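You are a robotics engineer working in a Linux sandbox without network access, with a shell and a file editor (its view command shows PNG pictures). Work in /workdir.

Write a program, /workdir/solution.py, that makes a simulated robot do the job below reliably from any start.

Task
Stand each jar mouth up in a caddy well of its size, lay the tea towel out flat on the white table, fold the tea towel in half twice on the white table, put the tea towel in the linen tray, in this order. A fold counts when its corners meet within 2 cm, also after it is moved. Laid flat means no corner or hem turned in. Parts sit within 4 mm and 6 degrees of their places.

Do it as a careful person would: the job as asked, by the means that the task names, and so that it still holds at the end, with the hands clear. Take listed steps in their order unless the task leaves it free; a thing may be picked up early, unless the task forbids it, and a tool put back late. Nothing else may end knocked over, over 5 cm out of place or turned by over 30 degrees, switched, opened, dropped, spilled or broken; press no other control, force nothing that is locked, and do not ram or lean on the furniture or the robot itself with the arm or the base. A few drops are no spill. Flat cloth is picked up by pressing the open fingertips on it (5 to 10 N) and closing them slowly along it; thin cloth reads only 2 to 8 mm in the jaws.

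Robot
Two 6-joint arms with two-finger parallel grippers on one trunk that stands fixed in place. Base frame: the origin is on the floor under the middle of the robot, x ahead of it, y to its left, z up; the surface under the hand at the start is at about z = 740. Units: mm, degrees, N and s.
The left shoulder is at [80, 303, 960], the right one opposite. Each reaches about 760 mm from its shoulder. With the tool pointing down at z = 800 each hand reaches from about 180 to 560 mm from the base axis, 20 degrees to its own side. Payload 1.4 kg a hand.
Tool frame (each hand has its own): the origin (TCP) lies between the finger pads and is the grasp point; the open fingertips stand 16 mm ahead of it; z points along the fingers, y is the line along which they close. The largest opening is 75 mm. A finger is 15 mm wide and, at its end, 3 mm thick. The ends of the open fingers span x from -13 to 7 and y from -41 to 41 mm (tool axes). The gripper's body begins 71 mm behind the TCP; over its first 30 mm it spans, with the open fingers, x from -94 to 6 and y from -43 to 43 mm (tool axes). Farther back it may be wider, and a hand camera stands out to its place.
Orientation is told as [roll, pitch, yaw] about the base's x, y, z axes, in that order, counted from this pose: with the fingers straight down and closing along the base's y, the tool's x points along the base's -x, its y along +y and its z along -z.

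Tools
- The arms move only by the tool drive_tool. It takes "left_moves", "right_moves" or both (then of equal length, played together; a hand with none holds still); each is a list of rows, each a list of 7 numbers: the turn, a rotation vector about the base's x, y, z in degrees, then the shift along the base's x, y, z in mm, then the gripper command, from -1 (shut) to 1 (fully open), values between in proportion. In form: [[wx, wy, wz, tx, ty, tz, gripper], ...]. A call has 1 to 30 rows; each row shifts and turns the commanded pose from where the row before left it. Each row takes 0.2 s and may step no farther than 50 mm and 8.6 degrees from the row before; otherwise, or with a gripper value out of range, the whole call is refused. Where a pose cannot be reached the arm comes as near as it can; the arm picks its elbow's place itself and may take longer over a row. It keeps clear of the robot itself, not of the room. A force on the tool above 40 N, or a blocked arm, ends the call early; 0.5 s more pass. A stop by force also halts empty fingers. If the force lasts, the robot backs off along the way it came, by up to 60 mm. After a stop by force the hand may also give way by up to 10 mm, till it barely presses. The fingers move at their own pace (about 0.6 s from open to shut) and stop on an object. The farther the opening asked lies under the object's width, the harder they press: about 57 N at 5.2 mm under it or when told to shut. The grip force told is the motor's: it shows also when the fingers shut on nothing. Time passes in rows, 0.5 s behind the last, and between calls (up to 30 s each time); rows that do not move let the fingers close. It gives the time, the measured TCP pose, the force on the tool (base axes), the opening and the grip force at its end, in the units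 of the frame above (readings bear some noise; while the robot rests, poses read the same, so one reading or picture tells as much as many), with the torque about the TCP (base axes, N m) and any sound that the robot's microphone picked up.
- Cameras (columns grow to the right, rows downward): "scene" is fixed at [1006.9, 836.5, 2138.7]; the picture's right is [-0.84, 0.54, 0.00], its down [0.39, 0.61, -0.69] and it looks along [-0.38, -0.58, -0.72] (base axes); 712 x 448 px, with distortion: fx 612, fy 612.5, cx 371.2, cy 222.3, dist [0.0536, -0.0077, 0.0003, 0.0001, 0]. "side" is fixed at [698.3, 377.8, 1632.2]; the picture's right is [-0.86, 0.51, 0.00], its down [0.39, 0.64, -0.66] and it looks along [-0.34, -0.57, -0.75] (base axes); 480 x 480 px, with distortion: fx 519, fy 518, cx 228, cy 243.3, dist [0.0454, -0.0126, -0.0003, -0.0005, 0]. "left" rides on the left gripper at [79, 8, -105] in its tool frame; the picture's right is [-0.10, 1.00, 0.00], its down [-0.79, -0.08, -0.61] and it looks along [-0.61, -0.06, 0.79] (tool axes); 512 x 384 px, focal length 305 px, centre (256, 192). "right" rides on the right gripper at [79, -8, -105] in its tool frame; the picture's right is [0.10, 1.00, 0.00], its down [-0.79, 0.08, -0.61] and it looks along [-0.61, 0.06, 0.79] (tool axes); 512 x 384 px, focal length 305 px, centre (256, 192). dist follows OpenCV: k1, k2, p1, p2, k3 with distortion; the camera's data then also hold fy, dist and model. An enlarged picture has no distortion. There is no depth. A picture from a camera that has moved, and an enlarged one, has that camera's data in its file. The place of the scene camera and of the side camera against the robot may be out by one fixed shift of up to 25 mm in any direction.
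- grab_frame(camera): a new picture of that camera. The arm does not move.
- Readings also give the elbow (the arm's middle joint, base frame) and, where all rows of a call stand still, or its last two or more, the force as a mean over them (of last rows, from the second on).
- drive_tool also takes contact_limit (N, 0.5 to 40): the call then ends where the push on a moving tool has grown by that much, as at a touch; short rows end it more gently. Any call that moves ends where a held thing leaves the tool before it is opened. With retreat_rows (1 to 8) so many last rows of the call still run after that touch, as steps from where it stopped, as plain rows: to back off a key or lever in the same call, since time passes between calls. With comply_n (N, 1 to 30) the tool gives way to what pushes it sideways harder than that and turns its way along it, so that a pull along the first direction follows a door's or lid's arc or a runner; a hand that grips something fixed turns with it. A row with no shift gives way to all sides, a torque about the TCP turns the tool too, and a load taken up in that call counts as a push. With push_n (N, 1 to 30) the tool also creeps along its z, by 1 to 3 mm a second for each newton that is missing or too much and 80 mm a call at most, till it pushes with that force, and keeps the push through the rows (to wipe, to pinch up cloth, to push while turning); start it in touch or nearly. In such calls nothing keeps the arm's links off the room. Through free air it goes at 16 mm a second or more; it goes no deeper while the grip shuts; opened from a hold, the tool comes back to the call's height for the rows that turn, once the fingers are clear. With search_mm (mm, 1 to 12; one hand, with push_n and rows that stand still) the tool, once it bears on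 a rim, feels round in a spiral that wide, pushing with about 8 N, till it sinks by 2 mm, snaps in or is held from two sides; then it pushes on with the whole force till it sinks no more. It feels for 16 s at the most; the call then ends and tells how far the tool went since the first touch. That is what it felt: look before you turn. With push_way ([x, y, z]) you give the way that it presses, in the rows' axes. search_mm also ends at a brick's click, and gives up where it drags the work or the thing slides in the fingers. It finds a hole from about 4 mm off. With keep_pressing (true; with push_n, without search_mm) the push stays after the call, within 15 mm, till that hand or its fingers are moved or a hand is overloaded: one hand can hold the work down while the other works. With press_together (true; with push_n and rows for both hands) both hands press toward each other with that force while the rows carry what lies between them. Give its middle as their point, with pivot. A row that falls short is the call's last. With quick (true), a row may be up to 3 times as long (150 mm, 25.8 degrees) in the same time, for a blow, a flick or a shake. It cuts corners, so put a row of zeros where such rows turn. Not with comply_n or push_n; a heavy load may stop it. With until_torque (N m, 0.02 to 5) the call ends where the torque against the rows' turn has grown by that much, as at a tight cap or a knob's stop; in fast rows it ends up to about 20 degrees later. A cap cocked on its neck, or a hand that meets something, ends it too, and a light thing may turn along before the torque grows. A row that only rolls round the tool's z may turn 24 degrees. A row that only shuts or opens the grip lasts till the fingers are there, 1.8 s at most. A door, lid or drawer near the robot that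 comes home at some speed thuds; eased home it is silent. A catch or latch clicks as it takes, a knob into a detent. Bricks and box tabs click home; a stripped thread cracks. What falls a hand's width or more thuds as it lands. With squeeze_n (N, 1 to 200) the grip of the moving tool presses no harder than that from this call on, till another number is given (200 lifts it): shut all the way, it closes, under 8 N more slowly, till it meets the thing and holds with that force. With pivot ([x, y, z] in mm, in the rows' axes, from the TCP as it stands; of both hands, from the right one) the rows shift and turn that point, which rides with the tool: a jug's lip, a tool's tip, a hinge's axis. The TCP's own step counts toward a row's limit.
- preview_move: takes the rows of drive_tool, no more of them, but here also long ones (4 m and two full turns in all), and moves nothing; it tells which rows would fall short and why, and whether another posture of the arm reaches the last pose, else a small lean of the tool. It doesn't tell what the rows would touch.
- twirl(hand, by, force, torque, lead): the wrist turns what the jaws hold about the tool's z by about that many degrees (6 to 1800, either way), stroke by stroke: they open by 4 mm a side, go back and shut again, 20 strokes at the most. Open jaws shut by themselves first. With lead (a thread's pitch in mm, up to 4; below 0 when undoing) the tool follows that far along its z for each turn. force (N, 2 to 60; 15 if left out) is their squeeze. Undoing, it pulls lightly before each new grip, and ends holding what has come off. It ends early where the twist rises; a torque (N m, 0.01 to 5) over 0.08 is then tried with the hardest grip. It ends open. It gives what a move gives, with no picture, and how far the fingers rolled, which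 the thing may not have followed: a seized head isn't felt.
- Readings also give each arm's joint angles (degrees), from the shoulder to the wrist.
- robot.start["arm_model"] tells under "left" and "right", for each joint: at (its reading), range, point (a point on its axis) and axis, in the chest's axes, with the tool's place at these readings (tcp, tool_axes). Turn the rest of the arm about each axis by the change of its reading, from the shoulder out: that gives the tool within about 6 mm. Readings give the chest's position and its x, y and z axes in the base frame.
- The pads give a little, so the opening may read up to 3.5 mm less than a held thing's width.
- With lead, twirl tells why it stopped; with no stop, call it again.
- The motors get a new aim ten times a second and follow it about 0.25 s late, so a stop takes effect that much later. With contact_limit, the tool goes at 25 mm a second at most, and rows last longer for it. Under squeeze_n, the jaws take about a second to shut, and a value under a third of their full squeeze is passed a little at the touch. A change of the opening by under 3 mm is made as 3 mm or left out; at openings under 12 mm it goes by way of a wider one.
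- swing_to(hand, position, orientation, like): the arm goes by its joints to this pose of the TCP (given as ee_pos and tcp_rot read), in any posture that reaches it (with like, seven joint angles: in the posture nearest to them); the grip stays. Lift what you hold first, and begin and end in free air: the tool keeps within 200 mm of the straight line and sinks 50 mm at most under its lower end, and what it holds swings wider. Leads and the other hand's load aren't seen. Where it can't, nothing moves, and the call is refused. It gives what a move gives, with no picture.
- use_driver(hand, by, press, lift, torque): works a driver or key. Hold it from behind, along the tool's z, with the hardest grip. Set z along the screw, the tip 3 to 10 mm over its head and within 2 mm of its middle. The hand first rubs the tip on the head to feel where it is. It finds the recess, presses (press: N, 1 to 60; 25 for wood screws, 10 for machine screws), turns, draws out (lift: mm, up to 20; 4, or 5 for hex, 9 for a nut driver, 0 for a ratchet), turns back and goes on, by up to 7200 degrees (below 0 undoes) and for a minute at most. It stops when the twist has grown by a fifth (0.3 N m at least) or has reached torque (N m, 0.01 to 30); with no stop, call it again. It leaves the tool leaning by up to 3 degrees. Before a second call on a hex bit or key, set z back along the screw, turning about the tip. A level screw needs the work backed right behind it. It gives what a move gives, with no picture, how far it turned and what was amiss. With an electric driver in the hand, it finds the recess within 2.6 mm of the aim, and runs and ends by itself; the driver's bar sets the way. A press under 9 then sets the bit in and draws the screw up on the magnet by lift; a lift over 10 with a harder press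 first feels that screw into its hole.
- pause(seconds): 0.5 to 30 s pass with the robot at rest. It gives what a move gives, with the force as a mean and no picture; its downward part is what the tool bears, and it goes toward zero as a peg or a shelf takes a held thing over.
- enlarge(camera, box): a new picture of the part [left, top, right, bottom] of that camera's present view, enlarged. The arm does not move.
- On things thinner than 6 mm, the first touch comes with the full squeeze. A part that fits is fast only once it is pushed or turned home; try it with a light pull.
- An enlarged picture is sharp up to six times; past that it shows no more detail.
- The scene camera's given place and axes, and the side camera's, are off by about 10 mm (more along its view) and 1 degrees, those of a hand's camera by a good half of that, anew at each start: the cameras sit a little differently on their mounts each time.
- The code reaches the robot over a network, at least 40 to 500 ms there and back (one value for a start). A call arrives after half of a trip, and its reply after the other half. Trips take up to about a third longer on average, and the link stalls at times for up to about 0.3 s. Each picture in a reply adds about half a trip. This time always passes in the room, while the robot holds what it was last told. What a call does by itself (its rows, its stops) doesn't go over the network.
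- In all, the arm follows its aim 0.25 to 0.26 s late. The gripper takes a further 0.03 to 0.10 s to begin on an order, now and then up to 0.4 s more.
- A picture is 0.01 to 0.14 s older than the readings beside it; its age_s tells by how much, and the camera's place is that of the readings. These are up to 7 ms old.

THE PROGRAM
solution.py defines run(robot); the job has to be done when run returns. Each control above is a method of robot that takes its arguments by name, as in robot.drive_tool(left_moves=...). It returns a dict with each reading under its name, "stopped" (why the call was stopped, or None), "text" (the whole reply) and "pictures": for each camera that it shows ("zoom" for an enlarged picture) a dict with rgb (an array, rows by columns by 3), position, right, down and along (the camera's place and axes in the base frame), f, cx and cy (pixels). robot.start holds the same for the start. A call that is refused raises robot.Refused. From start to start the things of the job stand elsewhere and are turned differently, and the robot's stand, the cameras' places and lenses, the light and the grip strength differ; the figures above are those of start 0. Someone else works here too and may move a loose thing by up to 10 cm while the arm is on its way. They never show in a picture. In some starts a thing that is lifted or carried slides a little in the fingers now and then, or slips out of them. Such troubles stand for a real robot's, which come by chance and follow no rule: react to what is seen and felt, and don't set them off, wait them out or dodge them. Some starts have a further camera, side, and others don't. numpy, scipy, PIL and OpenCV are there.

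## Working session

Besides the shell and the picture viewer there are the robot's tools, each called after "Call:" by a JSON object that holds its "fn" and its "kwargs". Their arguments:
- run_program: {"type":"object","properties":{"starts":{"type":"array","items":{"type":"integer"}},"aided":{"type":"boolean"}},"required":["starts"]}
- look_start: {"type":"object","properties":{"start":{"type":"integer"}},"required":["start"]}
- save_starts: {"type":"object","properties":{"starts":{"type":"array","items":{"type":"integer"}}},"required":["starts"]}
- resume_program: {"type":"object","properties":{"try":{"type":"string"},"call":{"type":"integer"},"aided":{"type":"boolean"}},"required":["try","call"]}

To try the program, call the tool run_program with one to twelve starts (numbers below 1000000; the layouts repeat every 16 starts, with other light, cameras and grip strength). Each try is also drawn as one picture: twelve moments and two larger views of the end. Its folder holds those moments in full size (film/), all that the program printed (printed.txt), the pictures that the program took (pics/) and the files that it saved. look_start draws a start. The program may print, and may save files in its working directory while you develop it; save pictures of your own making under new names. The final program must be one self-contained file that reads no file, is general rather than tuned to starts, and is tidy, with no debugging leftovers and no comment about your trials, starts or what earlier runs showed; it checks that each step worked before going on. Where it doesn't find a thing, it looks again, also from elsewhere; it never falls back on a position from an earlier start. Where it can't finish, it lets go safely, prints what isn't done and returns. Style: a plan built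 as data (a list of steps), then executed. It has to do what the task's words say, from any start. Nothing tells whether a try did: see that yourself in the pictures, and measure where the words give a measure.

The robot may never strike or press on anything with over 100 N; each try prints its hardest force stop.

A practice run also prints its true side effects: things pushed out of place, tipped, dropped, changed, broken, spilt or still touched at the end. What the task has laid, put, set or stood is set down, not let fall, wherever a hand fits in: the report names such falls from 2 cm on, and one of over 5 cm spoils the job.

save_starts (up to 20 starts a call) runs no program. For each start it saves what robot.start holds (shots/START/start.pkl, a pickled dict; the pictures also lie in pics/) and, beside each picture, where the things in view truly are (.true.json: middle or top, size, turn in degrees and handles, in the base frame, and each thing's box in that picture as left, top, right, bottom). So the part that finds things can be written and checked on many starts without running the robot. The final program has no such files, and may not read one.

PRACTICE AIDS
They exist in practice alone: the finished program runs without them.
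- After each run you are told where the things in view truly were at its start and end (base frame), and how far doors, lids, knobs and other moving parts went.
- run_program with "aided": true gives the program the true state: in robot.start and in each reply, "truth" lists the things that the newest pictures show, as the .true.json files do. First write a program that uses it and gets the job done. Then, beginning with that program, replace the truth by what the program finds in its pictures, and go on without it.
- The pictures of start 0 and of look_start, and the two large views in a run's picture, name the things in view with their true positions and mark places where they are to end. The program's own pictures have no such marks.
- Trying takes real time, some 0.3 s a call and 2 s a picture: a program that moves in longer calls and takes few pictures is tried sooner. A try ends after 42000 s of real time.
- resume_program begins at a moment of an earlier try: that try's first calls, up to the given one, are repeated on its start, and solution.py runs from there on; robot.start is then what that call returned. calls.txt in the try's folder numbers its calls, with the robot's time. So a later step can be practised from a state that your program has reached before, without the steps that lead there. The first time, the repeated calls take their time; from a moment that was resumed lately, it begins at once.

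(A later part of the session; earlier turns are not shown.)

```bash
cd /workdir; cat src/74_towel_steps.py src/80_plan.py
```

```text
# -------------------------------------------------------------- spreading, folding and putting away

GRIP_ALONG, GRIP_INWARD, CREASE_ROLL, SLIDE_LAG = 31.0, 13.0, 2.5, 7 * DEG
HEM_GATHERED, HEM_GAIN, COMB = 48.0, 22.0, (30.0, 12.0)


def reach_cost(room, arm, points):
    """Roughly how awkward it is for a hand to work at some points."""
    radius = norm((points - arm.base)[..., :2])
    free = [room.free_space(at_height(points, z)) - needed for z, needed in ((TABLE_Z + 50, 25), (TRUNK_BOTTOM + 25, 35))]
    return 3 * np.exp(-np.min([*free, (625 - radius) / 3, (radius - 190) / 2], axis=0).clip(min=-200) / 15)


def working_cost(room, arms, points):
    """Roughly how awkward it is for one or two hands to work at their points at the same time."""
    cost = sum(reach_cost(room, arm, spots) for arm, spots in zip(arms, points))
    if len(arms) == 2:
        forearms = ([(spots + share * (arm.base - spots))[..., :2] for share in (0, 0.22, 0.45)]
                    for arm, spots in zip(arms, points))
        cost += 3 * np.exp((140 - np.min([norm(a - b) for a, b in itertools.product(*forearms)], axis=0)) / 35)
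        line, middle = points[0] - points[1], (points[0] + points[1]) / 2
        best_line = np.pi / 2 - 0.7 * bearing(middle)
        cost += (wrap(bearing(line) - best_line, np.pi) * 600 / (norm(line) + 1)) ** 2
    return cost


def towing_cost(room, edges, ways):
    """How far from straight the way into the tray is for an edge of the towel that faces some way."""
    ahead = at_height(room.tray.middle - edges, 0.0)
    bends = wrap(bearing(ahead) - bearing(ways)), wrap(bearing(ahead) - bearing(room.tray.axes[:, 1]), np.pi)
    return 8 * np.square(bends).sum(axis=0) + norm(ahead) / 300


def best_places(room, outline, facing, cost_of, count=5):
    """Poses (cost, middle, axes) for a shape on the table: clear of all else, and little turned.

    The outline is given in the shape's own axes, which now have the heading `facing`. `cost_of`
    is handed a function that places such points in all poses, and gives the further cost of each.
    """
    middles, axes = table_points(room.table, 20), turn_about(2, np.arange(0, 360, 10) * DEG)
    middles = middles[room.open_table(middles) > 70]

    def placed(points):
        return middles[:, None, None] + at_height(points, 0.0) @ np.swapaxes(axes, 1, 2)

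    costs = 3 * np.exp((12 - room.open_table(placed(outline)).min(axis=-1)) / 15)
    costs += 1.5 * wrap(bearing(axes[..., 0]) - facing) ** 2 + cost_of(placed)
    for _ in range(count if len(middles) else 0):
        spot, turn = np.unravel_index(costs.argmin(), costs.shape)
        yield costs[spot, turn], middles[spot], axes[turn]
        costs[np.outer(norm(middles - middles[spot]) < 50, axes[:, :, 0] @ axes[turn, :, 0] > 0.9)] = np.inf


def laying_track(start, end, way, hang, kind):
    """Lifts cloth that hangs this far clear of the table, halts there, then trails it down taut along `way`."""
    heights = [hang + 20, hang - 6, *kind.drop + (hang - kind.drop) * np.array([0.78, 0.45, 0.04, 0])]
    descent = end - np.outer([1, 0.94, 0.6, 0.32, 0.1, 0], (hang + kind.drag) * way) + np.outer(heights, UP)
    rise = np.array([[0, 0], [0.02, 0.12], [0.22, 0.45], [0.58, 0.8], [1, 1]])
    return np.vstack([start + (descent[0] - start) * rise[:, [0, 0, 1]], descent])


def round_shoulder(arm, track):
    """The track with its rise bent round an arm's shoulder, and the angle by which the arm swivels."""
    ends, track = at_height(track[[0, TOP]] - arm.base, 0.0), track.copy()
    swivels, radii = (np.interp([0.28, 0.62], (0, 1), values) for values in (bearing(ends), norm(ends)))
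    track[2:TOP] = at_height(arm.base + heading(swivels) * np.maximum(radii, 390)[:, None], track[2:TOP, 2] + 30)
    return track, np.diff(bearing(ends))[0]


def laying_pulls(arms, grips, outwards, along, track, way, span=None):
    """The pulls that take a held line along a track and turn it across `way`, and a cost for crossed arms."""
    track, swivel = round_shoulder(arms[0], track) if len(arms) == 1 else (track, 0.0)
    places, turn = (grips - grips.mean(axis=0)) @ along, swivel + wrap(bearing(left_of(way)) - bearing(along) - swivel)
    parted = places * span / np.ptp(places) if span else places
    turns, is_past_top = np.interp(np.arange(len(track)), [1, TOP], [0, turn]), np.arange(len(track)) > TOP
    line = heading(bearing(along) + turns)
    pulls = [Pull(arm, track + line * np.where(is_past_top, late, early)[:, None], bearing(outward) + turns,
                  (12 if span else 28) * way + 6 * np.sign(late) * line[-1] + 11 * UP)
             for arm, outward, early, late in zip(arms, outwards, places, parted)]
    return pulls, np.exp(5 * (line @ unit(arms[0].base - arms[-1].base)).max())


def lays(station, grips, outwards, along, size, kind, span=None):
    """Ways to pinch the towel at some points, lift it and lay it on the table with the held line leading.

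    The cloth comes to lie left of that line, which runs `along`, and is expected to have this size,
    along the line and across it. With a `span`, two hands pull it taut and part by that much at most.
    """
    room, front, options = station.room, size[1] / 2, []
    hang = np.hypot(size[1], size[0] / 2 * (len(grips) == 1)) - (18 if kind is MIDDLE_PINCH else GRIP_INWARD)
    ahead, behind = max(0.3 * kind.drag, 0), max(0.7 * kind.drag, -60)
    outline = rectangle_outline((front + (ahead + behind) / 2, size[0] / 2), 0, 40, None, 0).points + [(ahead - behind) / 2, 0, 0]

    def cost_of(arms, placed):
        stops = np.array([front, -front, front - hang - kind.drag])
        sides = np.linspace(-0.5, 0.5, len(arms)) * (span or np.ptp(grips @ along))
        cost = working_cost(room, arms, [placed([(x, y) for x in stops]) for y in sides]).sum(axis=-1)
        ends = placed([(front - 15, 0), (15 - front, 0)])
        if kind is not MIDDLE_PINCH and (size[0] > size[1] or len(arms) == 1):
            cost += 2 * working_cost(room, station.arms, [ends, ends[..., ::-1, :]]).min(axis=-1)
        return cost

    for arms in itertools.permutations(station.arms, len(grips)):
        for placing, middle, axes in best_places(room, outline, bearing(along) - np.pi / 2, partial(cost_of, arms)):
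            way = axes[:, 0]
            track = laying_track(grips.mean(axis=0), middle + (front - 18) * way, way, hang, kind)
            pulls, crossing = laying_pulls(arms, grips, outwards, along, track, way, span)
            options.append((working_cost(room, arms, grips) + placing + crossing, pulls, kind, bool(span)))
    return options


def corner_grip(towel, end, along, inward):
    """Where to pinch the corner from which a hem runs `along`."""
    x, y = np.array([along, inward]) @ (towel.points - end).T
    across = y[(abs(x - GRIP_ALONG) < 8) & (y > -25)].min(initial=25) + GRIP_INWARD
    return end + across * inward + along * (x[(abs(y - across) < 6) & (x > -25)].min(initial=25) + GRIP_ALONG)


def hem_spreads(station, towel, start, end, kind):
    along = unit(end - start)
    grips = np.array([corner_grip(towel, point, way * along, left_of(along)) for point, way in ((start, 1), (end, -1))])
    size = (TOWEL_LENGTH, TOWEL_WIDTH) if norm(end - start) > TOWEL_WIDTH + 15 else (TOWEL_WIDTH, TOWEL_LENGTH)
    return lays(station, grips, (-along, along), unit(grips[1] - grips[0]), size, kind, size[0] - 2 * GRIP_ALONG + 25)


def tip_spreads(station, towel, tips, kind):
    """Ways to stretch the towel between two of its tips or, by one tip, to bring it within reach of both hands."""
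    outwards = np.array([unit(tip - towel.points[norm(towel.points - tip) < 70].mean(axis=0)) for tip in tips])
    grips = tips - (GRIP_ALONG + 5) * outwards
    if len(tips) == 1:
        return lays(station, grips, outwards, left_of(outwards[0]), (TOWEL_WIDTH / 2, TOWEL_LENGTH), kind)
    return [option for order in ([0, 1], [1, 0]) for option in lays(
        station, grips[order], outwards[order], unit(grips[order[1]] - grips[order[0]]),
        (TOWEL_LENGTH + 50, TOWEL_WIDTH), kind, TOWEL_LENGTH + 45)]


def spreads(station, towel, held, peeling=False):
    """Lists of ways to open the towel, the most promising first; none takes it just where it was last held."""
    def is_new(*points):
        return any(norm(held - point).min(initial=1e3) > 75 for point in points)

    for drag, hem in itertools.product((CORNER_PINCH.drag, 20, -70), sorted(towel.hems(), key=lambda hem: hem.flaw)):
        if hem.alignment > 0.28 and 220 < norm(hem.end - hem.start) < 1.05 * TOWEL_LENGTH and is_new(hem.start, hem.end):
            yield hem_spreads(station, towel, hem.start, hem.end, replace(PEELING_PINCH if peeling else CORNER_PINCH, drag=drag))
    pairs = sorted(itertools.combinations(towel.tips(), 2), key=lambda pair: -norm(pair[0] - pair[1]))
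    for tips in [pair for pair in pairs if is_new(*pair)][:3] + [[tip] for tip in towel.tips()]:
        yield tip_spreads(station, towel, np.array(tips), PEELING_PINCH if peeling else TIP_PINCH)


def folds(station, towel, pale):
    """Ways to halve the flat towel: lifted by its middle line and pulled taut, it hangs and lies down folded."""
    options, sides = [], side_lengths(towel.corners)
    for side in np.argsort(sides)[:2]:
        first, second, third, fourth = np.roll(towel.corners, -side, axis=0)
        ends = np.array([first + fourth, second + third]) / 2
        along = unit(ends[1] - ends[0])
        inwards, across = np.array([along, -along]), left_of(along)
        grips = ends + 18 * inwards + CREASE_ROLL * across
        marks = [Patch(at_height(end - 5 * CHECK * across, CLOTH_Z), np.array([across, inward]), pale, (5 * CHECK, 26))
                 for end, inward in zip(ends, inwards)]
        for option in lays(station, grips, [across] * 2, along, (sides[side], sides[side - 1] / 2), MIDDLE_PINCH, sides[side] - 14):
            for pull, mark in zip(option[1], marks):
                pull.marks = (mark,)
            options.append(option)
    return options


def arc_track(start, end, drop):
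    angles = np.array([0, 12, 35, 62, 90, 118, 142, 163, 180]) * DEG
    heights = 0.36 * norm(end - start) * np.sin(angles) + drop * angles / np.pi
    return start + np.outer((1 - np.cos(angles)) / 2, end - start) + np.outer(heights, UP)


def turnovers(station, towel, pale, closed_side):
    """Ways to take one end of the halved towel over onto the other, by its open and its closed corner."""
    options, kind = [], DOUBLE_HEM_PINCH
    for side in np.argsort(side_lengths(towel.corners))[:2]:
        corners = np.roll(towel.corners, -side, axis=0)
        near, far = corners[[[0, 1], [3, 2]]][:, np.argsort(corners[:2] @ closed_side)]
        way = unit((far - near).sum(axis=0))
        inward = left_of(way) * np.sign(left_of(way) @ closed_side)
        insets = np.outer([16, -24], inward)
        tracks = [arc_track(start + HEM_GATHERED * way, end - (HEM_GATHERED + HEM_GAIN) * way, kind.drop)
                  for start, end in zip(near + insets, far + insets)]
        tracks[1][TOP + 1:] += 14 * inward
        mark = Patch(at_height(near[0], CLOTH_Z + 2), np.array([way, inward]), pale)
        marks = [(mark, Patch(at_height(far[0], CLOTH_Z + 2), np.array([-way, inward]), pale, (16, 26))),
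                 (replace(mark, spot=(26, TOWEL_LENGTH / 2 - 65)),)]
        for arms in itertools.permutations(station.arms):
            pulls = [Pull(arm, track, np.full(len(track), bearing(-way)), COMB[0] * way + COMB[1] * UP, its_marks)
                     for arm, track, its_marks in zip(arms, tracks, marks)]
            crossing = np.exp(5 * inward @ unit(arms[0].base - arms[1].base))
            options.append((working_cost(station.room, arms, [track[[0, -1]] for track in tracks]).sum() + crossing, pulls, kind, True))
    return options


def slides(station, towel, reach):
    """Ways to slide and turn the towel to where both hands can work at its long sides, `reach` either way of their middles."""
    room, options, sides = station.room, [], np.roll(towel.corners, -1, axis=0) - towel.corners
    middle, facing, shares = towel.corners.mean(axis=0), bearing(max(sides, key=norm)), np.linspace(0, 1, 6)
    half = np.array([norm(sides).max(), norm(sides).min()]) / 2
    outline = rectangle_outline(half, 0, 40, None, 0).points

    def cost_of(placed):
        spots = [placed([(-reach, y), (reach, y)]) for y in (half[1] - 20, 20 - half[1])]
        return 2 * np.min([working_cost(room, arms, spots).sum(axis=-1) for arms in itertools.permutations(station.arms)], axis=0)

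    for placing, goal, axes in best_places(room, outline, facing, cost_of, 10):
        turn = wrap(bearing(axes[:, 0]) - facing)
        turns, middles = shares * (turn + np.clip(turn, -SLIDE_LAG, SLIDE_LAG)), middle + np.outer(shares, goal - middle)
        swept = middles[:, None] + outline @ np.swapaxes(turn_about(2, facing + turns), 1, 2)
        placing += 3 * np.exp(-room.open_table(swept).min() / 10)
        for angle in np.arange(0, 360, 15) * DEG:
            radius = ((half - 25) / (abs(heading(angle - facing)[:2]) + 1e-6)).min()
            spokes = heading(angle + turns) * (radius + 5 * (shares > 0))[:, None]
            tracks = [middles + spokes, middles - spokes]
            pulls = [Pull(arm, track, bearing(spokes[0]) + np.pi / 2 + 0.5 * (turns + turns.mean()), 10 * UP)
                     for arm, track in zip(station.arms, tracks)]
            crossing = np.exp(-5 * unit(spokes)[:, 1].min())
            options.append((placing + crossing + working_cost(room, station.arms, tracks).max(), pulls, RESTING_TOUCH))
    return sorted(options, key=lambda option: option[0])[:60]


def stowings(station, towel, closed_side):
    """Ways to tow the folded towel over the rim into the tray, by the middle of the crease on one side."""
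    room, options = station.room, []
    middles = (towel.corners + np.roll(towel.corners, -1, axis=0)) / 2
    edge = middles[(unit(middles - towel.middle) @ closed_side).argmax()]
    outward, half = unit(edge - middles.mean(axis=0)), norm(edge - middles.mean(axis=0))
    grip = edge - GRIP_ALONG * outward + (room.tray.outside(edge) < 0) * (TRAY_FLOOR - TABLE_Z) * UP
    shares, heights = [0, 0.04, 0.11, 0.27, 0.46, 0.64, 0.79, 0.91, 1], [0, 12, 30, 47, 47, 46, 40, 30, TOWING_PINCH.drop]
    for arm, quarter in itertools.product(station.arms, range(4)):
        way = heading(room.tray.place[2] + quarter * np.pi / 2)
        end = at_height(room.tray.middle, TRAY_FLOOR) + (half - GRIP_ALONG + 10) * way
        curve = CubicHermiteSpline([0, 1], [grip, end], norm(end - grip) * np.array([outward, way]))
        turn = wrap(bearing(way) - bearing(outward))
        headings = bearing(outward) + np.interp(shares, [0.05, 0.7], [0, turn])
        pull = Pull(arm, curve(shares) + np.outer(heights, UP), headings, 5 * way + 10 * UP)
        cost = reach_cost(room, arm, pull.track[[0, -1]]).sum() + 8 * turn ** 2 + 4 * (quarter % 2 == 0)
        options.append((cost, [pull], TOWING_PINCH))
    return options


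@dataclass
class Shape:
    """The least and the greatest short and long sides of an oblong, and how ragged it may be."""
    least: tuple
    most: tuple
    raggedness: float

    def fits(self, towel):
        return (towel.sides > self.least).all() and (towel.sides < self.most).all() and towel.raggedness < self.raggedness


FLAT = Shape((299, 377), (325, 404), 16)
HALVED = Shape((175, 295), (203, 325), 18)
QUARTERED = Shape((125, 165), (175, 215), 22)


class TowelWork:
    """The steps with the towel. After each haul it is looked at anew.

    `pale` is the way that the pale hems of its uppermost layer face, `creases` those of its creases.
    """

    def __init__(self, station):
        self.station, self.held = station, np.zeros((0, 3))
        self.pale, self.creases = np.zeros(3), []

    @cached_property
    def towel(self):
        return see_towel(self.station, self.station.room.towel)

    def haul(self, choices):
        """Carries out the best haul from the first list of ways that has a feasible one."""
        station, towel = self.station, self.towel
        haul = next(filter(None, (best_haul(station, options) for options in choices)), None)
        del self.towel
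        if not haul:
            raise Trouble("the tea towel is out of reach")
        self.held, station.room.towel = np.zeros((0, 3)), table_points(station.room.table)[:, :2]
        try:
            haul.run(towel)
        except Trouble:
            station.let_go()
            return
        self.held = at_height([pull.track[-1] for pull in haul.pulls], TABLE_Z)
        tracks = [pull.track[min(TOP + 2, len(pull.track) - 2):] for pull in haul.pulls]
        station.room.towel = surroundings(np.linspace(tracks[0], tracks[-1], 6), 70)[:, :2]
        self.pale, *self.creases = [self.pale, *self.creases] @ turn_about(2, haul.turn).T
        way = unit(at_height(sum(pull.sweep for pull in haul.pulls), 0.0))
        if haul.kind is MIDDLE_PINCH:
            self.creases = [way]
        elif haul.kind is DOUBLE_HEM_PINCH:
            self.pale, self.creases = -self.pale, [self.creases[0], -way]

    def spread(self):
        best_area = self.towel.area if len(self.held) else 0.0
        for _ in range(10):
            if FLAT.fits(self.towel):
                return
            peeling = self.towel.area < min(1.05 * best_area, 0.7 * TOWEL_AREA)
            best_area = 0.0 if peeling else self.towel.area
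            self.haul(spreads(self.station, self.towel, self.held, peeling))
        if not FLAT.fits(self.towel):
            raise Trouble("the tea towel does not come to lie flat")

    def fold(self, before, after, ways, reach):
        """Folds the towel in one of the `ways`; where it lies awkwardly for that, it is slid round first."""
        for attempt in range(4):
            if before.fits(self.towel):
                options = ways()
                easy = [option for option in options if option[0] < 9 * (1 + attempt)]
                self.haul(choice() for choice in (easy.copy, partial(slides, self.station, self.towel, reach), options.copy))
        if not after.fits(self.towel):
            raise Trouble("the corners of the fold do not meet")

    def halve(self):
        def ways():
            self.pale = self.towel.pale_way()
            return folds(self.station, self.towel, self.pale)

        self.fold(FLAT, HALVED, ways, 0.0)

    def quarter(self):
        self.fold(HALVED, QUARTERED, lambda: turnovers(self.station, self.towel, self.pale, self.creases[0]), TOWEL_WIDTH / 2 - HEM_GATHERED)

    def stow(self):
        station, room = self.station, self.station.room
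        for _ in range(4):
            locate_tray(station, station.overlook(station.arms, room.tray.middle + square_steps(240, 60)))
            self.haul([stowings(station, self.towel, self.creases[1])])
            locate_tray(station, self.towel.views)
            if not QUARTERED.fits(self.towel):
                raise Trouble("the folds have come apart")
            if room.tray.outside(self.towel.outline).max() < 0:
                return
        raise Trouble("the tea towel does not lie within the tray")


# ---------------------------------------------------------------------------------------- the plan

@dataclass
class Step:
    """A part of the job. If it fails and has tries left, the work goes on `back` steps before it."""
    aim: str
    action: Callable
    tries: int = 1
    back: int = 0


def make_plan(station):
    towel = TowelWork(station)
    return [
        Step("find the things on the table", partial(survey, station), tries=3),
        Step("stand the jars in the caddy", partial(stand_jars, station)),
        Step("lay the tea towel out flat", towel.spread, tries=2),
        Step("fold the tea towel in half", towel.halve, tries=4, back=1),
        Step("fold the tea towel in half again", towel.quarter, tries=3, back=2),
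        Step("put the tea towel in the linen tray", towel.stow, tries=3, back=3),
        Step("take the hands clear", station.park, tries=2),
    ]


def run(robot):
    station = Station(robot)
    plan, done = make_plan(station), 0
    while done < len(plan):
        step = plan[done]
        try:
            step.action()
            done += 1
        except (Trouble, ValueError, IndexError, cv2.error) as trouble:
            step.tries -= 1
            with suppress(Trouble):
                station.let_go()
                station.park()
            if not step.tries:
                print(f"Not done: {'; '.join(step.aim for step in plan[done:-1] or plan[-1:])} ({trouble}).")
                return
            done -= step.back
```

```bash
cd /workdir; cat dev/x_r.py dev/kit3.py dev/r.sh dev/smoke.sh; cat dev/kit.py
```

```text
def experiment(robot):
    st=take_over(robot,'/workdir/runs/026_start1/t325.pk'); watch_work(st); w=TowelWork(st); lenient(); stepwise(st)
    w.pale,w.creases=np.array([-.62,.78,0]),[np.array([0,1.,0])]; st.room.towel=table_points(st.room.table)[:,:2]
    w.quarter(); save(st,'quartered'); w.stow(); tell(st,'end')
def local(c,way): return ((c-c.mean(0))@np.array([way,left_of(way),UP]).T).round().astype(int).tolist()
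def gaps(c):
    d=norm(c[:,None]-c); return [int(round(d[i,j])) for i,j in ((0,1),(3,2),(0,3),(1,2),(0,2),(1,3))]
def state(st):
    c=towel_truth(st,SPY); return (c-[0,0,740]).round().astype(int).tolist(),gaps(c),[(a.width,round(a.grip_force)) for a in st.arms]
def watch_work(st,filming=True):
    """logging around the real code"""
    def seen(tw,*a,**k):
        tw.tag='t%03d'%SPY.n; c=towel_truth(st,SPY) if SPY.truth else None; draw_towel(st,tw,tw.tag+'.png',c); st.last_towel=tw
        return tw.tag,'area %.2f seen %.2f rag %.0f'%(tw.area/TOWEL_AREA,tw.share_seen,tw.raggedness),'sides',side_lengths(tw.corners).round(),'err',SPY.truth and norm(tw.corners[:,None,:2]-c[:,:2]).min(0).round()
    trace('see_towel',seen)
    trace('best_haul',lambda h,st_,o,*a:(show_haul(h),[k for k,v in globals().items() if v is h.kind],round(min(x[0] for x in o),1)) if h else ...)
    old=Haul.sight
    def sight(h,arm,mark,reach=15):
        v=st.look(st.cameras[arm.name]); m,s=mark.locate(v,reach); c=towel_truth(st,SPY); k=norm(c-mark.corner).argmin()
        say('sight',arm.name,round(float(m),2),s[:2].round(1),'true',(c[np.argsort(norm(c-mark.corner))[:2]]-mark.corner)[:,:2].round().tolist()); return s*(m>.6)
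    Haul.sight=sight
    def shot(h,label,fixed=()):
        if filming and h.kind is not RESTING_TOUCH: film(st,surroundings(at_height(np.mean([p.track[-1] for p in h.pulls],0),TABLE_Z),130),[p.arm.name+'!' for p in h.pulls[:1]]+list(fixed),label)
    trace('pinch',lambda r,h:(shot(h,'shut'),[(p.arm.tip-p.arm.tip_at(h.paths[p.arm][SUBSTEPS])).round() for p in h.pulls],state(st))[1:],Haul)
    for C in (Haul,Turnover): trace('carry',lambda r,h:(shot(h,'laid'),[(p.arm.tip-p.arm.tip_at(h.paths[p.arm][-2*SUBSTEPS-1])).round() for p in h.pulls],state(st))[1:],C)
    def done(r,h,t):
        shot(h,'free',['scene']); way=unit(at_height(h.pulls[0].sweep,0.)+1e-6); return state(st),local(towel_truth(st,SPY),way) if h.kind in (DOUBLE_HEM_PINCH,TOWING_PINCH) else ''
    for C in (Haul,Slide): trace('run',done,C)
    trace('send',lambda r,*a:r or ...,Rig)
def lenient():
    FLAT.least=(285,365); FLAT.raggedness=20; HALVED.least,HALVED.most,HALVED.raggedness=(170,285),(215,335),25
    QUARTERED.least,QUARTERED.most,QUARTERED.raggedness=(110,140),(200,240),40
def hands(st): return [(a.name[0],(a.tip-[0,0,740]).round(1),round(float(abs(a.pose[1][2,1])/DEG),1),round(float(np.arcsin(a.pose[1][2,0])/DEG)),a.force.round(),SPY.last[a.name+'_torque'],a.width,a.grip_force) for a in st.arms]
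def take_over(robot,path):
    st=restore(robot,path)
    for a in st.arms: a.take(robot.start); a.opening=a.width; st.rig.resync(a)
    return st
def stepwise(st):
    old=Rig.send
    def send(rig,aims,openings=None):
        if openings is None or len(openings)!=5: return old(rig,aims,openings)
        say('pressed',hands(st))
        for k in range(5):
            f=old(rig,{a:q[k:k+1] for a,q in aims.items()},openings[k:k+1]); say('  row',k,hands(st),state(st)[0],(f or '')[:80])
            if f: return f
    Rig.send=send
#!/bin/bash
cd /workdir; date; d=$(ls -dt runs/*/ | head -1); echo $d; cat $d/out.txt | dev/c.sh | cut -c1-270; cp $d/film1.png view/a.png
#!/bin/bash
cd /workdir; cp dev/x_r.py dev/x_smoke2.py; cat >> dev/x_smoke2.py <<F
_k=[0]; _see=see_towel
def see_towel(st,near=None):
    t=_see(st,near); k=_k[0]; _k[0]+=1
    box=lambda m,a,b,ang: at_height(m+np.array([[-a,b],[-a,-b],[a,-b],[a,b]])@turn_about(2,ang*DEG)[:2,:2].T,740.)
    t.corners=[box([455,10],194,155,-5),box([490,10],155,95,90),box([470,-60],155,95,${A:-5}),box([545,-60],80,95,${A:-5}),box(st.room.tray.middle[:2],80,95,90)][min(k,4)]
    t.outline=np.linspace(t.corners,np.roll(t.corners,-1,0),40).swapaxes(0,1).reshape(-1,3); t.middle=t.corners.mean(0); return t
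F
python3 build.py x_smoke2.py; timeout 500 python3 dev/fake.py 1 runs/026_start1/t325.pk 2>&1 | tail -5; cat /tmp/fake_start1/out.txt | grep -v "^\[.*\[\[" | tail -${1:-8} | cut -c1-200;  python3 build.py x_r.py
FILM=[]
def film(st,around,cams,label='',name='film1.png',cols=5):
    for c in cams:
        v=st.look(st.cameras[c.strip('!')]) if c.endswith('!') else st.look(st.cameras[c],around)
        im=np.zeros((234,312,3),np.uint8)
        if v:
            x=v.rgb[0:255,86:426] if c.endswith('!') else v.rgb; x=(255*(v.rgb[85:220,166:346]/255.)**.65).astype(np.uint8) if c.endswith('!!') else x; k=min(312/x.shape[1],234/x.shape[0]); x=cv2.resize(x,None,fx=k,fy=k,interpolation=cv2.INTER_AREA if k<1 else cv2.INTER_CUBIC)[:234,:312]; im[:x.shape[0],:x.shape[1]]=x[...,::-1]
        cv2.putText(im,f'{label} {c}',(3,14),0,.5,(0,0,220),1); FILM.append(im)
    r=FILM+[0*FILM[0]]*(-len(FILM)%cols); cv2.imwrite(name,np.vstack([np.hstack(r[i:i+cols]) for i in range(0,len(r),cols)]))
def tell(st,label,*a): say(label,*a,state(st),SPY.known['tea towel'].get('lies_open'),SPY.known['tea towel'].get('top_z')); return towel_truth(st,SPY)
```

```bash
cd /workdir; cat src/00_head.py src/10_arm.py src/20_rig.py
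```

```text
"""Stands the jars in their caddy, then spreads the tea towel, folds it twice and puts it in the tray.

Lengths are in mm and angles in radians, unless a name says degrees. A pose is a pair of a
position and a rotation matrix, in the robot's base frame.
"""
import itertools
from collections.abc import Callable
from contextlib import suppress
from dataclasses import dataclass, replace
from functools import cache, cached_property, partial

import cv2
import numpy as np
from scipy.interpolate import CubicHermiteSpline
from scipy.linalg import block_diag
from scipy.ndimage import gaussian_filter1d, median_filter
from scipy.spatial import KDTree
from scipy.spatial.transform import Rotation

cv2.setNumThreads(1)

TABLE_Z = 740.0
UP = np.array([0.0, 0.0, 1.0])
DEG = np.pi / 180


class Trouble(Exception):
    """A step did not work out; the message says how."""


class Slip(Trouble):
    """What a hand held has left its fingers."""


# ---------------------------------------------------------------------------------------- geometry

def norm(v):
    return np.linalg.norm(v, axis=-1)


def unit(v):
    v = np.asarray(v, float)
    return v / np.maximum(norm(v), 1e-9)[..., None]


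def at_height(point, z):
    """The point or points with the same x and y, at height z."""
    xy = np.asarray(point, float)[..., :2]
    return np.concatenate([xy, np.broadcast_to(z, xy.shape[:-1])[..., None]], axis=-1)


def heading(angle):
    return np.stack([np.cos(angle), np.sin(angle), np.zeros_like(angle, dtype=float)], axis=-1)


def bearing(v):
    return np.arctan2(v[..., 1], v[..., 0])


def wrap(angle, period=2 * np.pi):
    return (angle + period / 2) % period - period / 2


def turn_about(axis, angle):
    """Rotation matrices about the x (0), y (1) or z (2) axis."""
    angle = np.asarray(angle, float)
    i, j = (axis + 1) % 3, (axis + 2) % 3
    out = np.zeros(angle.shape + (3, 3))
    out[..., axis, axis] = 1
    out[..., i, i] = out[..., j, j] = np.cos(angle)
    out[..., j, i] = np.sin(angle)
    out[..., i, j] = -out[..., j, i]
    return out


def from_rotvec(v):
    return Rotation.from_rotvec(v).as_matrix()


def to_rotvec(matrix):
    return Rotation.from_matrix(matrix).as_rotvec()


def left_of(way):
    return np.cross(UP, way)


def tilted(tilt):
    """The rotation that leans an upright axis along a level vector, by as much as that is long."""
    return from_rotvec(left_of(tilt))


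def tilt_of(axis):
    return unit(at_height(axis, 0.0)) * np.arccos(np.clip(axis[..., 2:], -1, 1))


def attitude(yaw, lean):
    """Tool axes with the fingers leaning from straight down toward the heading `yaw`."""
    return turn_about(2, yaw) @ turn_about(1, np.pi - np.asarray(lean))


def outside_prism(beside, above):
    """Distance from an upright prism, given the distances beside and above it."""
    return np.hypot(np.maximum(beside, 0), np.maximum(above, 0)) + np.minimum(np.maximum(beside, above), 0)


# --------------------------------------------------------------------------------------------- arm

SHOULDER_OUT, UPPER_ARM, FOREARM, WRIST_LINK = 20.0, 264.0, 252.25, 74.0
FOREARM_BEND = 13.76 * DEG
WRIST_TO_TCP = np.array([44.0, 0.0, 166.4])
JOINT_LOW = np.array([-146, -86, 24, -87, -87, -117]) * DEG
JOINT_HIGH = np.array([146, 116, 172, 87, 87, 117]) * DEG
JOINT_RESERVE = np.array([6, 5, 7, 3, 5, 3]) * DEG
LEAST_WRIST_OUT = 80.0
STIFFNESS = np.array([80.0, 80.0, 80.0, 10.0, 10.0, 10.0])  # N m per radian of lag
FRICTION_LAG = np.array([0.35, 0.75, 0.5, 0.8, 0.8, 0.85]) * DEG
FRICTION_PER_LOAD = np.array([0, 0.05, 0.08, 0, 0, 0]) * DEG
GEAR_PLAY = np.array([0.19, 0.04, 0.05, 0.08, 0.06, 0.05]) * DEG
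SAG_PER_LOAD = np.array([0, 0.05, 0.05, 0.45, 0.45, 0]) * DEG
FULL_OPENING = 75.0
FINGERTIP = np.array([0.0, 0.0, 16.0])
CAMERA_MOUNT = {
    "left": (np.array([79.3, 7.9, -104.7]), from_rotvec(np.array([-28.45, -31.37, 91.73]) * DEG)),
    "right": (np.array([79.3, -7.9, -104.7]), from_rotvec(np.array([-30.55, -27.72, 81.1]) * DEG)),
}

# Balls (x, y, z, radius; tool axes) that cover the hand. A finger's y counts from its pad.
FINGER_BALLS = np.array([
    [-1, 1.5, 13, 3], [4, 2, 6, 3], [-11, 2, 5, 3], [2, 4, -12, 5], [-20, 4, -13, 5],
    [-1, 8, -34, 8], [-36, 8, -33, 8], [-6, 12, -58, 13], [-42, 12, -57, 13], [-80, 12, -61, 13]])
HAND_BALLS = np.array([
    [-20, -22, -85, 28], [-20, 22, -85, 28], [-68, -22, -85, 28], [-68, 22, -85, 28],
    [-50, 0, -122, 42], [-44, 0, -166, 36], [-44, 0, -205, 38],
    [88, 0, -117, 27], [52, 0, -126, 12], [18, 0, -136, 12]])
LIMB_RADII = np.array([46, 46, 46, 46, 46, 46, 46, 66, 52, 50, 46])
FINGER_COUNT = 2 * len(FINGER_BALLS)
HAND_COUNT = FINGER_COUNT + len(HAND_BALLS)

TRUNK_MIDDLE, TRUNK_HALF = np.array([57.0, 0.0]), np.array([123.0, 463.0])
TRUNK_BOTTOM, TRUNK_TOP = 838.0, 892.0
MAST_PLACE, MAST_RADIUS = np.array([-40.0, 0.0]), 35.0


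class Arm:
    """Kinematics of one arm, with what has been learnt of its joints and its camera.

    Joint angles are the true ones unless a name says `read`. The motors' readings differ from
    them by fixed offsets, by sag under gravity and by gear play.
    """

    def __init__(self, name, reading):
        self.name = name
        self.side = 1 if name == "left" else -1
        self.base = np.array([60.0, 300.0 * self.side, 960.0])
        self.offset = np.zeros(6)
        self.mount_error = np.zeros(6)
        self.sense = np.zeros(6)
        self.friction = np.ones(6)
        self.take(reading)
        self.aim = self.read.copy()
        self.opening = self.width

    def take(self, reading):
        position = np.array(reading[self.name + "_ee_pos"], float)
        turn = Rotation.from_euler("xyz", reading[self.name + "_tcp_rot"], degrees=True)
        self.read = self.inverse(position, turn.as_matrix() @ attitude(0, 0))
        self.angles = list(reading[self.name + "_joint angles"])
        self.width = reading[self.name + "_width"]
        self.grip_force = reading[self.name + "_grip_force"]
        self.force = np.array(reading[self.name + "_ft_force"], float)

    @property
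    def joints(self):
        return self.to_true(self.read, self.sense)

    @property
    def pose(self):
        return self.forward(self.joints)

    @property
    def tip(self):
        return self.tip_at(self.joints)

    def tip_at(self, q):
        position, tool = self.forward(q)
        return position + tool @ FINGERTIP

    def to_true(self, read, sense):
        return read + self.offset + SAG_PER_LOAD * self.gravity_load(read) - GEAR_PLAY * sense

    def to_read(self, joints, sense):
        return joints - self.offset - SAG_PER_LOAD * self.gravity_load(joints) + GEAR_PLAY * sense

    def dead_band(self, joints):
        """How far each joint trails its command while it moves."""
        return self.friction * (FRICTION_LAG + FRICTION_PER_LOAD * abs(self.gravity_load(joints)))

    def chain(self, q):
        """A point on each joint's axis, those axes, and the tool's pose."""
        q = np.moveaxis(np.asarray(q, float), -1, 0)
        swivel = turn_about(2, q[0])
        out, across = swivel[..., 0], swivel[..., 1]

        def link(length, pitch):
            return length * (np.sin(pitch)[..., None] * out + np.cos(pitch)[..., None] * UP)

        shoulder = self.base + SHOULDER_OUT * out
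        elbow = shoulder + link(UPPER_ARM, q[1])
        wrist = elbow + link(FOREARM, q[1] + q[2] - FOREARM_BEND)
        pitched = swivel @ turn_about(1, q[1] + q[2] + q[3])
        hub = wrist + WRIST_LINK * pitched[..., 2]
        tool = pitched @ turn_about(0, q[4]) @ turn_about(2, q[5])
        points = np.stack([self.base + 0 * out, shoulder, elbow, wrist, hub, hub], axis=-2)
        axes = np.stack([swivel[..., 2], across, across, across, pitched[..., 0], tool[..., 2]], -2)
        return points, axes, hub + tool @ WRIST_TO_TCP, tool

    def forward(self, q):
        return self.chain(q)[2:]

    def inverse(self, position, tool):
        """Joint angles for tool poses; the elbow comes out straight where they are too far."""
        hub = position - tool @ WRIST_TO_TCP - self.base
        swivel = bearing(hub)
        local = turn_about(2, -swivel) @ tool
        pitch = np.arctan2(local[..., 0, 2], local[..., 2, 2]) % (2 * np.pi)
        out = norm(hub[..., :2]) - SHOULDER_OUT - WRIST_LINK * np.sin(pitch)
        up = hub[..., 2] - WRIST_LINK * np.cos(pitch)
        cosine = (out ** 2 + up ** 2 - UPPER_ARM ** 2 - FOREARM ** 2) / (2 * UPPER_ARM * FOREARM)
        bend = np.arccos(np.clip(cosine, -1, 1))
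        shoulder = np.arctan2(out, up) - np.arctan2(
            FOREARM * np.sin(bend), UPPER_ARM + FOREARM * np.cos(bend))
        elbow = bend + FOREARM_BEND
        return np.stack([swivel, shoulder, elbow, pitch - shoulder - elbow,
                         np.arcsin(np.clip(-local[..., 1, 2], -1, 1)),
                         np.arctan2(local[..., 1, 0], local[..., 1, 1])], axis=-1)

    def reach_tip(self, tip, tool):
        """Joint angles that bring the point between the fingertips to `tip`."""
        return self.inverse(tip - tool @ FINGERTIP, tool)

    def shift_tip(self, q, shift):
        """Postures like q with the fingertips shifted; the hand leans over where the joints would run out."""
        leans = np.outer(np.arange(0, 40, 2), [1, -1]).reshape(-1, *[1] * q.ndim) * DEG
        postures = self.reach_tip(self.tip_at(q) + shift, self.forward(q + leans * np.eye(6)[3])[1])
        slack = np.minimum(self.slack(postures), np.minimum(self.slack(q), 0) - DEG)
        return np.take_along_axis(postures, slack.argmax(axis=0)[None, ..., None], axis=0)[0]

    def slack(self, q):
        """The least angle that any joint has left of its working range; below 0 out of reach."""
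        read = q - self.offset
        pitches = np.cumsum(read[..., 1:4], axis=-1) - [0, FOREARM_BEND, 0]
        wrist_out = SHOULDER_OUT + np.sin(pitches) @ [UPPER_ARM, FOREARM, WRIST_LINK]
        ranges = np.minimum(read - JOINT_LOW, JOINT_HIGH - read) - JOINT_RESERVE
        return np.minimum(ranges.min(axis=-1), (wrist_out - LEAST_WRIST_OUT) / UPPER_ARM)

    def jacobian(self, q, point):
        """How a point that rides on the tool shifts, and how the tool turns, with each joint."""
        points, axes, _, _ = self.chain(q)
        return np.vstack([np.cross(axes, point - points).T, axes.T])

    def gravity_load(self, q):
        """The torque of the arm's own weight on each joint, in N m."""
        points, axes, _, tool = self.chain(q)
        middles = (points[..., 1:4, :] + points[..., 2:5, :]) / 2
        links = [(middles[..., 0, :], 1.5, 2), (middles[..., 1, :], 1.0, 3),
                 (middles[..., 2, :], 0.8, 4), (points[..., 4, :] + 70 * tool[..., 2], 0.8, 6)]
        load = np.zeros(np.shape(q))
        for middle, mass, carriers in links:
            moment = np.cross(middle[..., None, :] - points, -9.81e-3 * mass * UP)
            load[..., :carriers] += (moment * axes).sum(axis=-1)[..., :carriers]
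        return load

    def camera_in_tool(self):
        place, axes = CAMERA_MOUNT[self.name]
        return place + self.mount_error[:3], from_rotvec(self.mount_error[3:]) @ axes

    def camera(self, q):
        position, tool = self.forward(q)
        place, axes = self.camera_in_tool()
        return position + tool @ place, tool @ axes

    def balls(self, q, opening):
        """Centres and radii of balls that cover the fingers, the hand and the arm, in this order."""
        points, axes, position, tool = self.chain(q)
        finger = FINGER_BALLS + [0, opening / 2, 0, 0]
        hand = np.vstack([finger, finger * [1, -1, 1, 1], HAND_BALLS])
        shoulder, elbow, wrist, hub = np.moveaxis(points[..., 1:5, :], -2, 0)
        crest = elbow + 55 * unit(np.cross(wrist - elbow, axes[..., 2, :]))
        limb = [hub - 65 * axes[..., 4, :]]
        limb += [wrist + t * (crest - wrist) for t in np.linspace(0, 1, 6)]
        limb += [elbow + t * (shoulder - elbow) for t in np.linspace(0, 0.6, 4)]
        centres = position[..., None, :] + hand[:, :3] @ np.swapaxes(tool, -1, -2)
        return (np.concatenate([centres, np.stack(limb, axis=-2)], axis=-2),
                np.concatenate([hand[:, 3], LIMB_RADII]))

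    def own_gap(self, centres, radii):
        """Distance from the hand to the arm's own shoulder."""
        return (norm(centres - self.base) - radii)[..., :HAND_COUNT].min(axis=-1) - 80


# ------------------------------------------------------------------------------------------ motion

ROW_SHIFT, ROW_TURN, ROWS_PER_CALL = 48.0, 8.3 * DEG, 30


def row_lengths(arm, joints):
    """The length of each step of a joint path, in rows at full speed."""
    position, tool = arm.forward(joints)
    turn = norm(to_rotvec(tool[1:] @ np.swapaxes(tool[:-1], 1, 2)))
    swing = abs(np.diff(joints, axis=0)).max(axis=1) / 1.3
    return np.maximum(norm(np.diff(position, axis=0)) / ROW_SHIFT, np.maximum(turn, swing) / ROW_TURN)


def resample(values, stations, wanted):
    return np.stack([np.interp(wanted, stations, column) for column in np.transpose(values)], axis=1)


class Rig:
    """Moves the two arms along joint paths, making up for the friction of their soft joints."""

    def __init__(self, robot):
        self.robot = robot
        self.arms = [Arm(name, robot.start) for name in ("left", "right")]

    def other(self, arm):
        return self.arms[arm is self.arms[0]]

    def call(self, control, **arguments):
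        try:
            reply = getattr(self.robot, control)(**arguments)
        except self.robot.Refused as refusal:
            raise Trouble(f"{control} was refused: {refusal}") from refusal
        if "left_ee_pos" in reply:
            for arm in self.arms:
                arm.take(reply)
        return reply

    def send(self, aims, openings=None):
        """Commands, for each arm, a series of joint aims (as read), one row each, and perhaps of openings.

        Returns why the arms did not get through it, if they did not.
        """
        series = {}
        for arm, joints in aims.items():
            jaws = np.full(len(joints), arm.opening) if openings is None else openings
            series[arm] = np.column_stack([[arm.aim, *np.clip(joints, JOINT_LOW, JOINT_HIGH)], [jaws[0], *jaws]])
        while True:
            lengths = np.max([row_lengths(arm, s[:, :6]) for arm, s in series.items()], axis=0)
            if lengths.max() <= 1:
                break
            steps = np.hstack([0] + [i + np.arange(1, n + 1) / n for i, n in enumerate(lengths // 1 + 1)])
            series = {arm: resample(s, np.arange(len(s)), steps) for arm, s in series.items()}
        for first in range(0, len(lengths), ROWS_PER_CALL):
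            parts = {arm: s[first:first + ROWS_PER_CALL + 1] for arm, s in series.items()}
            reply = self.call("drive_tool", **{arm.name + "_moves": self.rows(arm, part) for arm, part in parts.items()})
            for arm, part in parts.items():
                arm.aim, arm.opening = part[-1, :6], part[-1, 6]
            fault = reply["stopped"] or next((key for key in reply if "out of reach" in key), None)
            if fault:
                for arm in self.arms:
                    self.resync(arm)
                if "left the tool" in fault:
                    raise Slip("something slipped from the fingers")
                return fault
        return None

    @staticmethod
    def rows(arm, series):
        position, tool = arm.forward(series[:, :6])
        turns = to_rotvec(tool[1:] @ np.swapaxes(tool[:-1], 1, 2)) / DEG
        grips = np.clip(2 * series[1:, 6] / FULL_OPENING - 1, -1, 1)
        return np.column_stack([turns, np.diff(position, axis=0), grips]).tolist()

    def follow(self, paths, speed=1.0, press=0.0, rest=1, sliding=False):
        """Runs equally long joint paths together; `press` is a downward force at their end."""
        paths = {arm: np.vstack([arm.joints, path]) for arm, path in paths.items()}
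        lengths = np.max([row_lengths(arm, path) for arm, path in paths.items()], axis=0)
        stations = np.concatenate([[0], np.cumsum(lengths + 1e-6)])
        pace = np.concatenate([[0.6], np.ones(int(stations[-1] / (0.92 * speed))), [0.55, 0.2]])
        wanted = stations[-1] * np.cumsum(pace) / pace.sum()
        aims, steady = {}, {}
        for arm, path in paths.items():
            joints = resample(path, stations, wanted)
            senses = self.senses(path[0], joints, arm.sense)
            aim = arm.to_read(joints, senses) + senses * arm.dead_band(joints)
            torque = arm.jacobian(joints[-1], arm.forward(joints[-1])[0])[2] * -press / 1000
            aims[arm] = np.vstack([aim + sliding * torque / STIFFNESS] + [aim[-1] + torque / STIFFNESS] * rest)
            arm.sense = senses[-1]
            steady[arm] = (joints[-1] - joints[max(len(joints) - 6, 0)]) * arm.sense > 3 * DEG
        fault = self.send(aims)
        if fault and any(norm(arm.tip - arm.tip_at(path[-1])) > 35 for arm, path in paths.items()):
            raise Trouble(f"a move fell short: {fault}")
        if not (press or fault):
            for arm, moved in steady.items():
                ratio = (arm.aim - arm.read) * arm.sense / arm.dead_band(arm.read)
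                arm.friction[moved] *= np.clip(ratio[moved], 0.6, 1.6) ** 0.2

    @staticmethod
    def senses(start, joints, sense):
        """The direction in which each joint is travelling at each point of a path."""
        farthest, senses = start, []
        for q in joints:
            sense = np.where(abs(q - farthest) > 0.08 * DEG, np.sign(q - farthest), sense)
            farthest = np.where((q - farthest) * sense > 0, q, farthest)
            senses.append(sense)
        return np.array(senses)

    def settle(self, goals, within=1.0, point=FINGERTIP, tries=4):
        """Nudges sticking joints till a point on each tool is that near to where it should be."""
        for _ in range(tries):
            aims = {}
            for arm, goal in goals.items():
                (position, tool), (wanted, axes) = arm.pose, arm.forward(goal)
                error = goal - arm.joints
                near = norm(position + tool @ point - wanted - axes @ point) < within
                if near and abs(error).max() < within * 0.8 * DEG:
                    continue
                moving = abs(error) > 0.07 * DEG
                sense = np.where(moving, np.sign(error), arm.sense)
                reversal = (sense - arm.sense) * (0.85 * arm.dead_band(goal) + GEAR_PLAY)
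                aims[arm] = [arm.aim + moving * error + reversal] * 2
                arm.sense = sense
            if not aims:
                return
            self.send(aims)

    def set_jaws(self, openings):
        for arm, opening in openings.items():
            arm.opening = opening
        self.send({arm: [arm.aim] * 2 for arm in openings})

    def resync(self, arm):
        """Makes the command known again after a call that has shifted it by itself."""
        position, tool = arm.forward(arm.read)
        angles = Rotation.from_matrix(tool @ attitude(0, 0).T).as_euler("xyz", degrees=True)
        arm.aim, arm.sense = arm.read.copy(), np.zeros(6)
        self.call("swing_to", hand=arm.name, position=position.tolist(), orientation=angles.tolist(),
                  like=arm.angles)

    def wait(self, seconds):
        self.call("pause", seconds=seconds)
```

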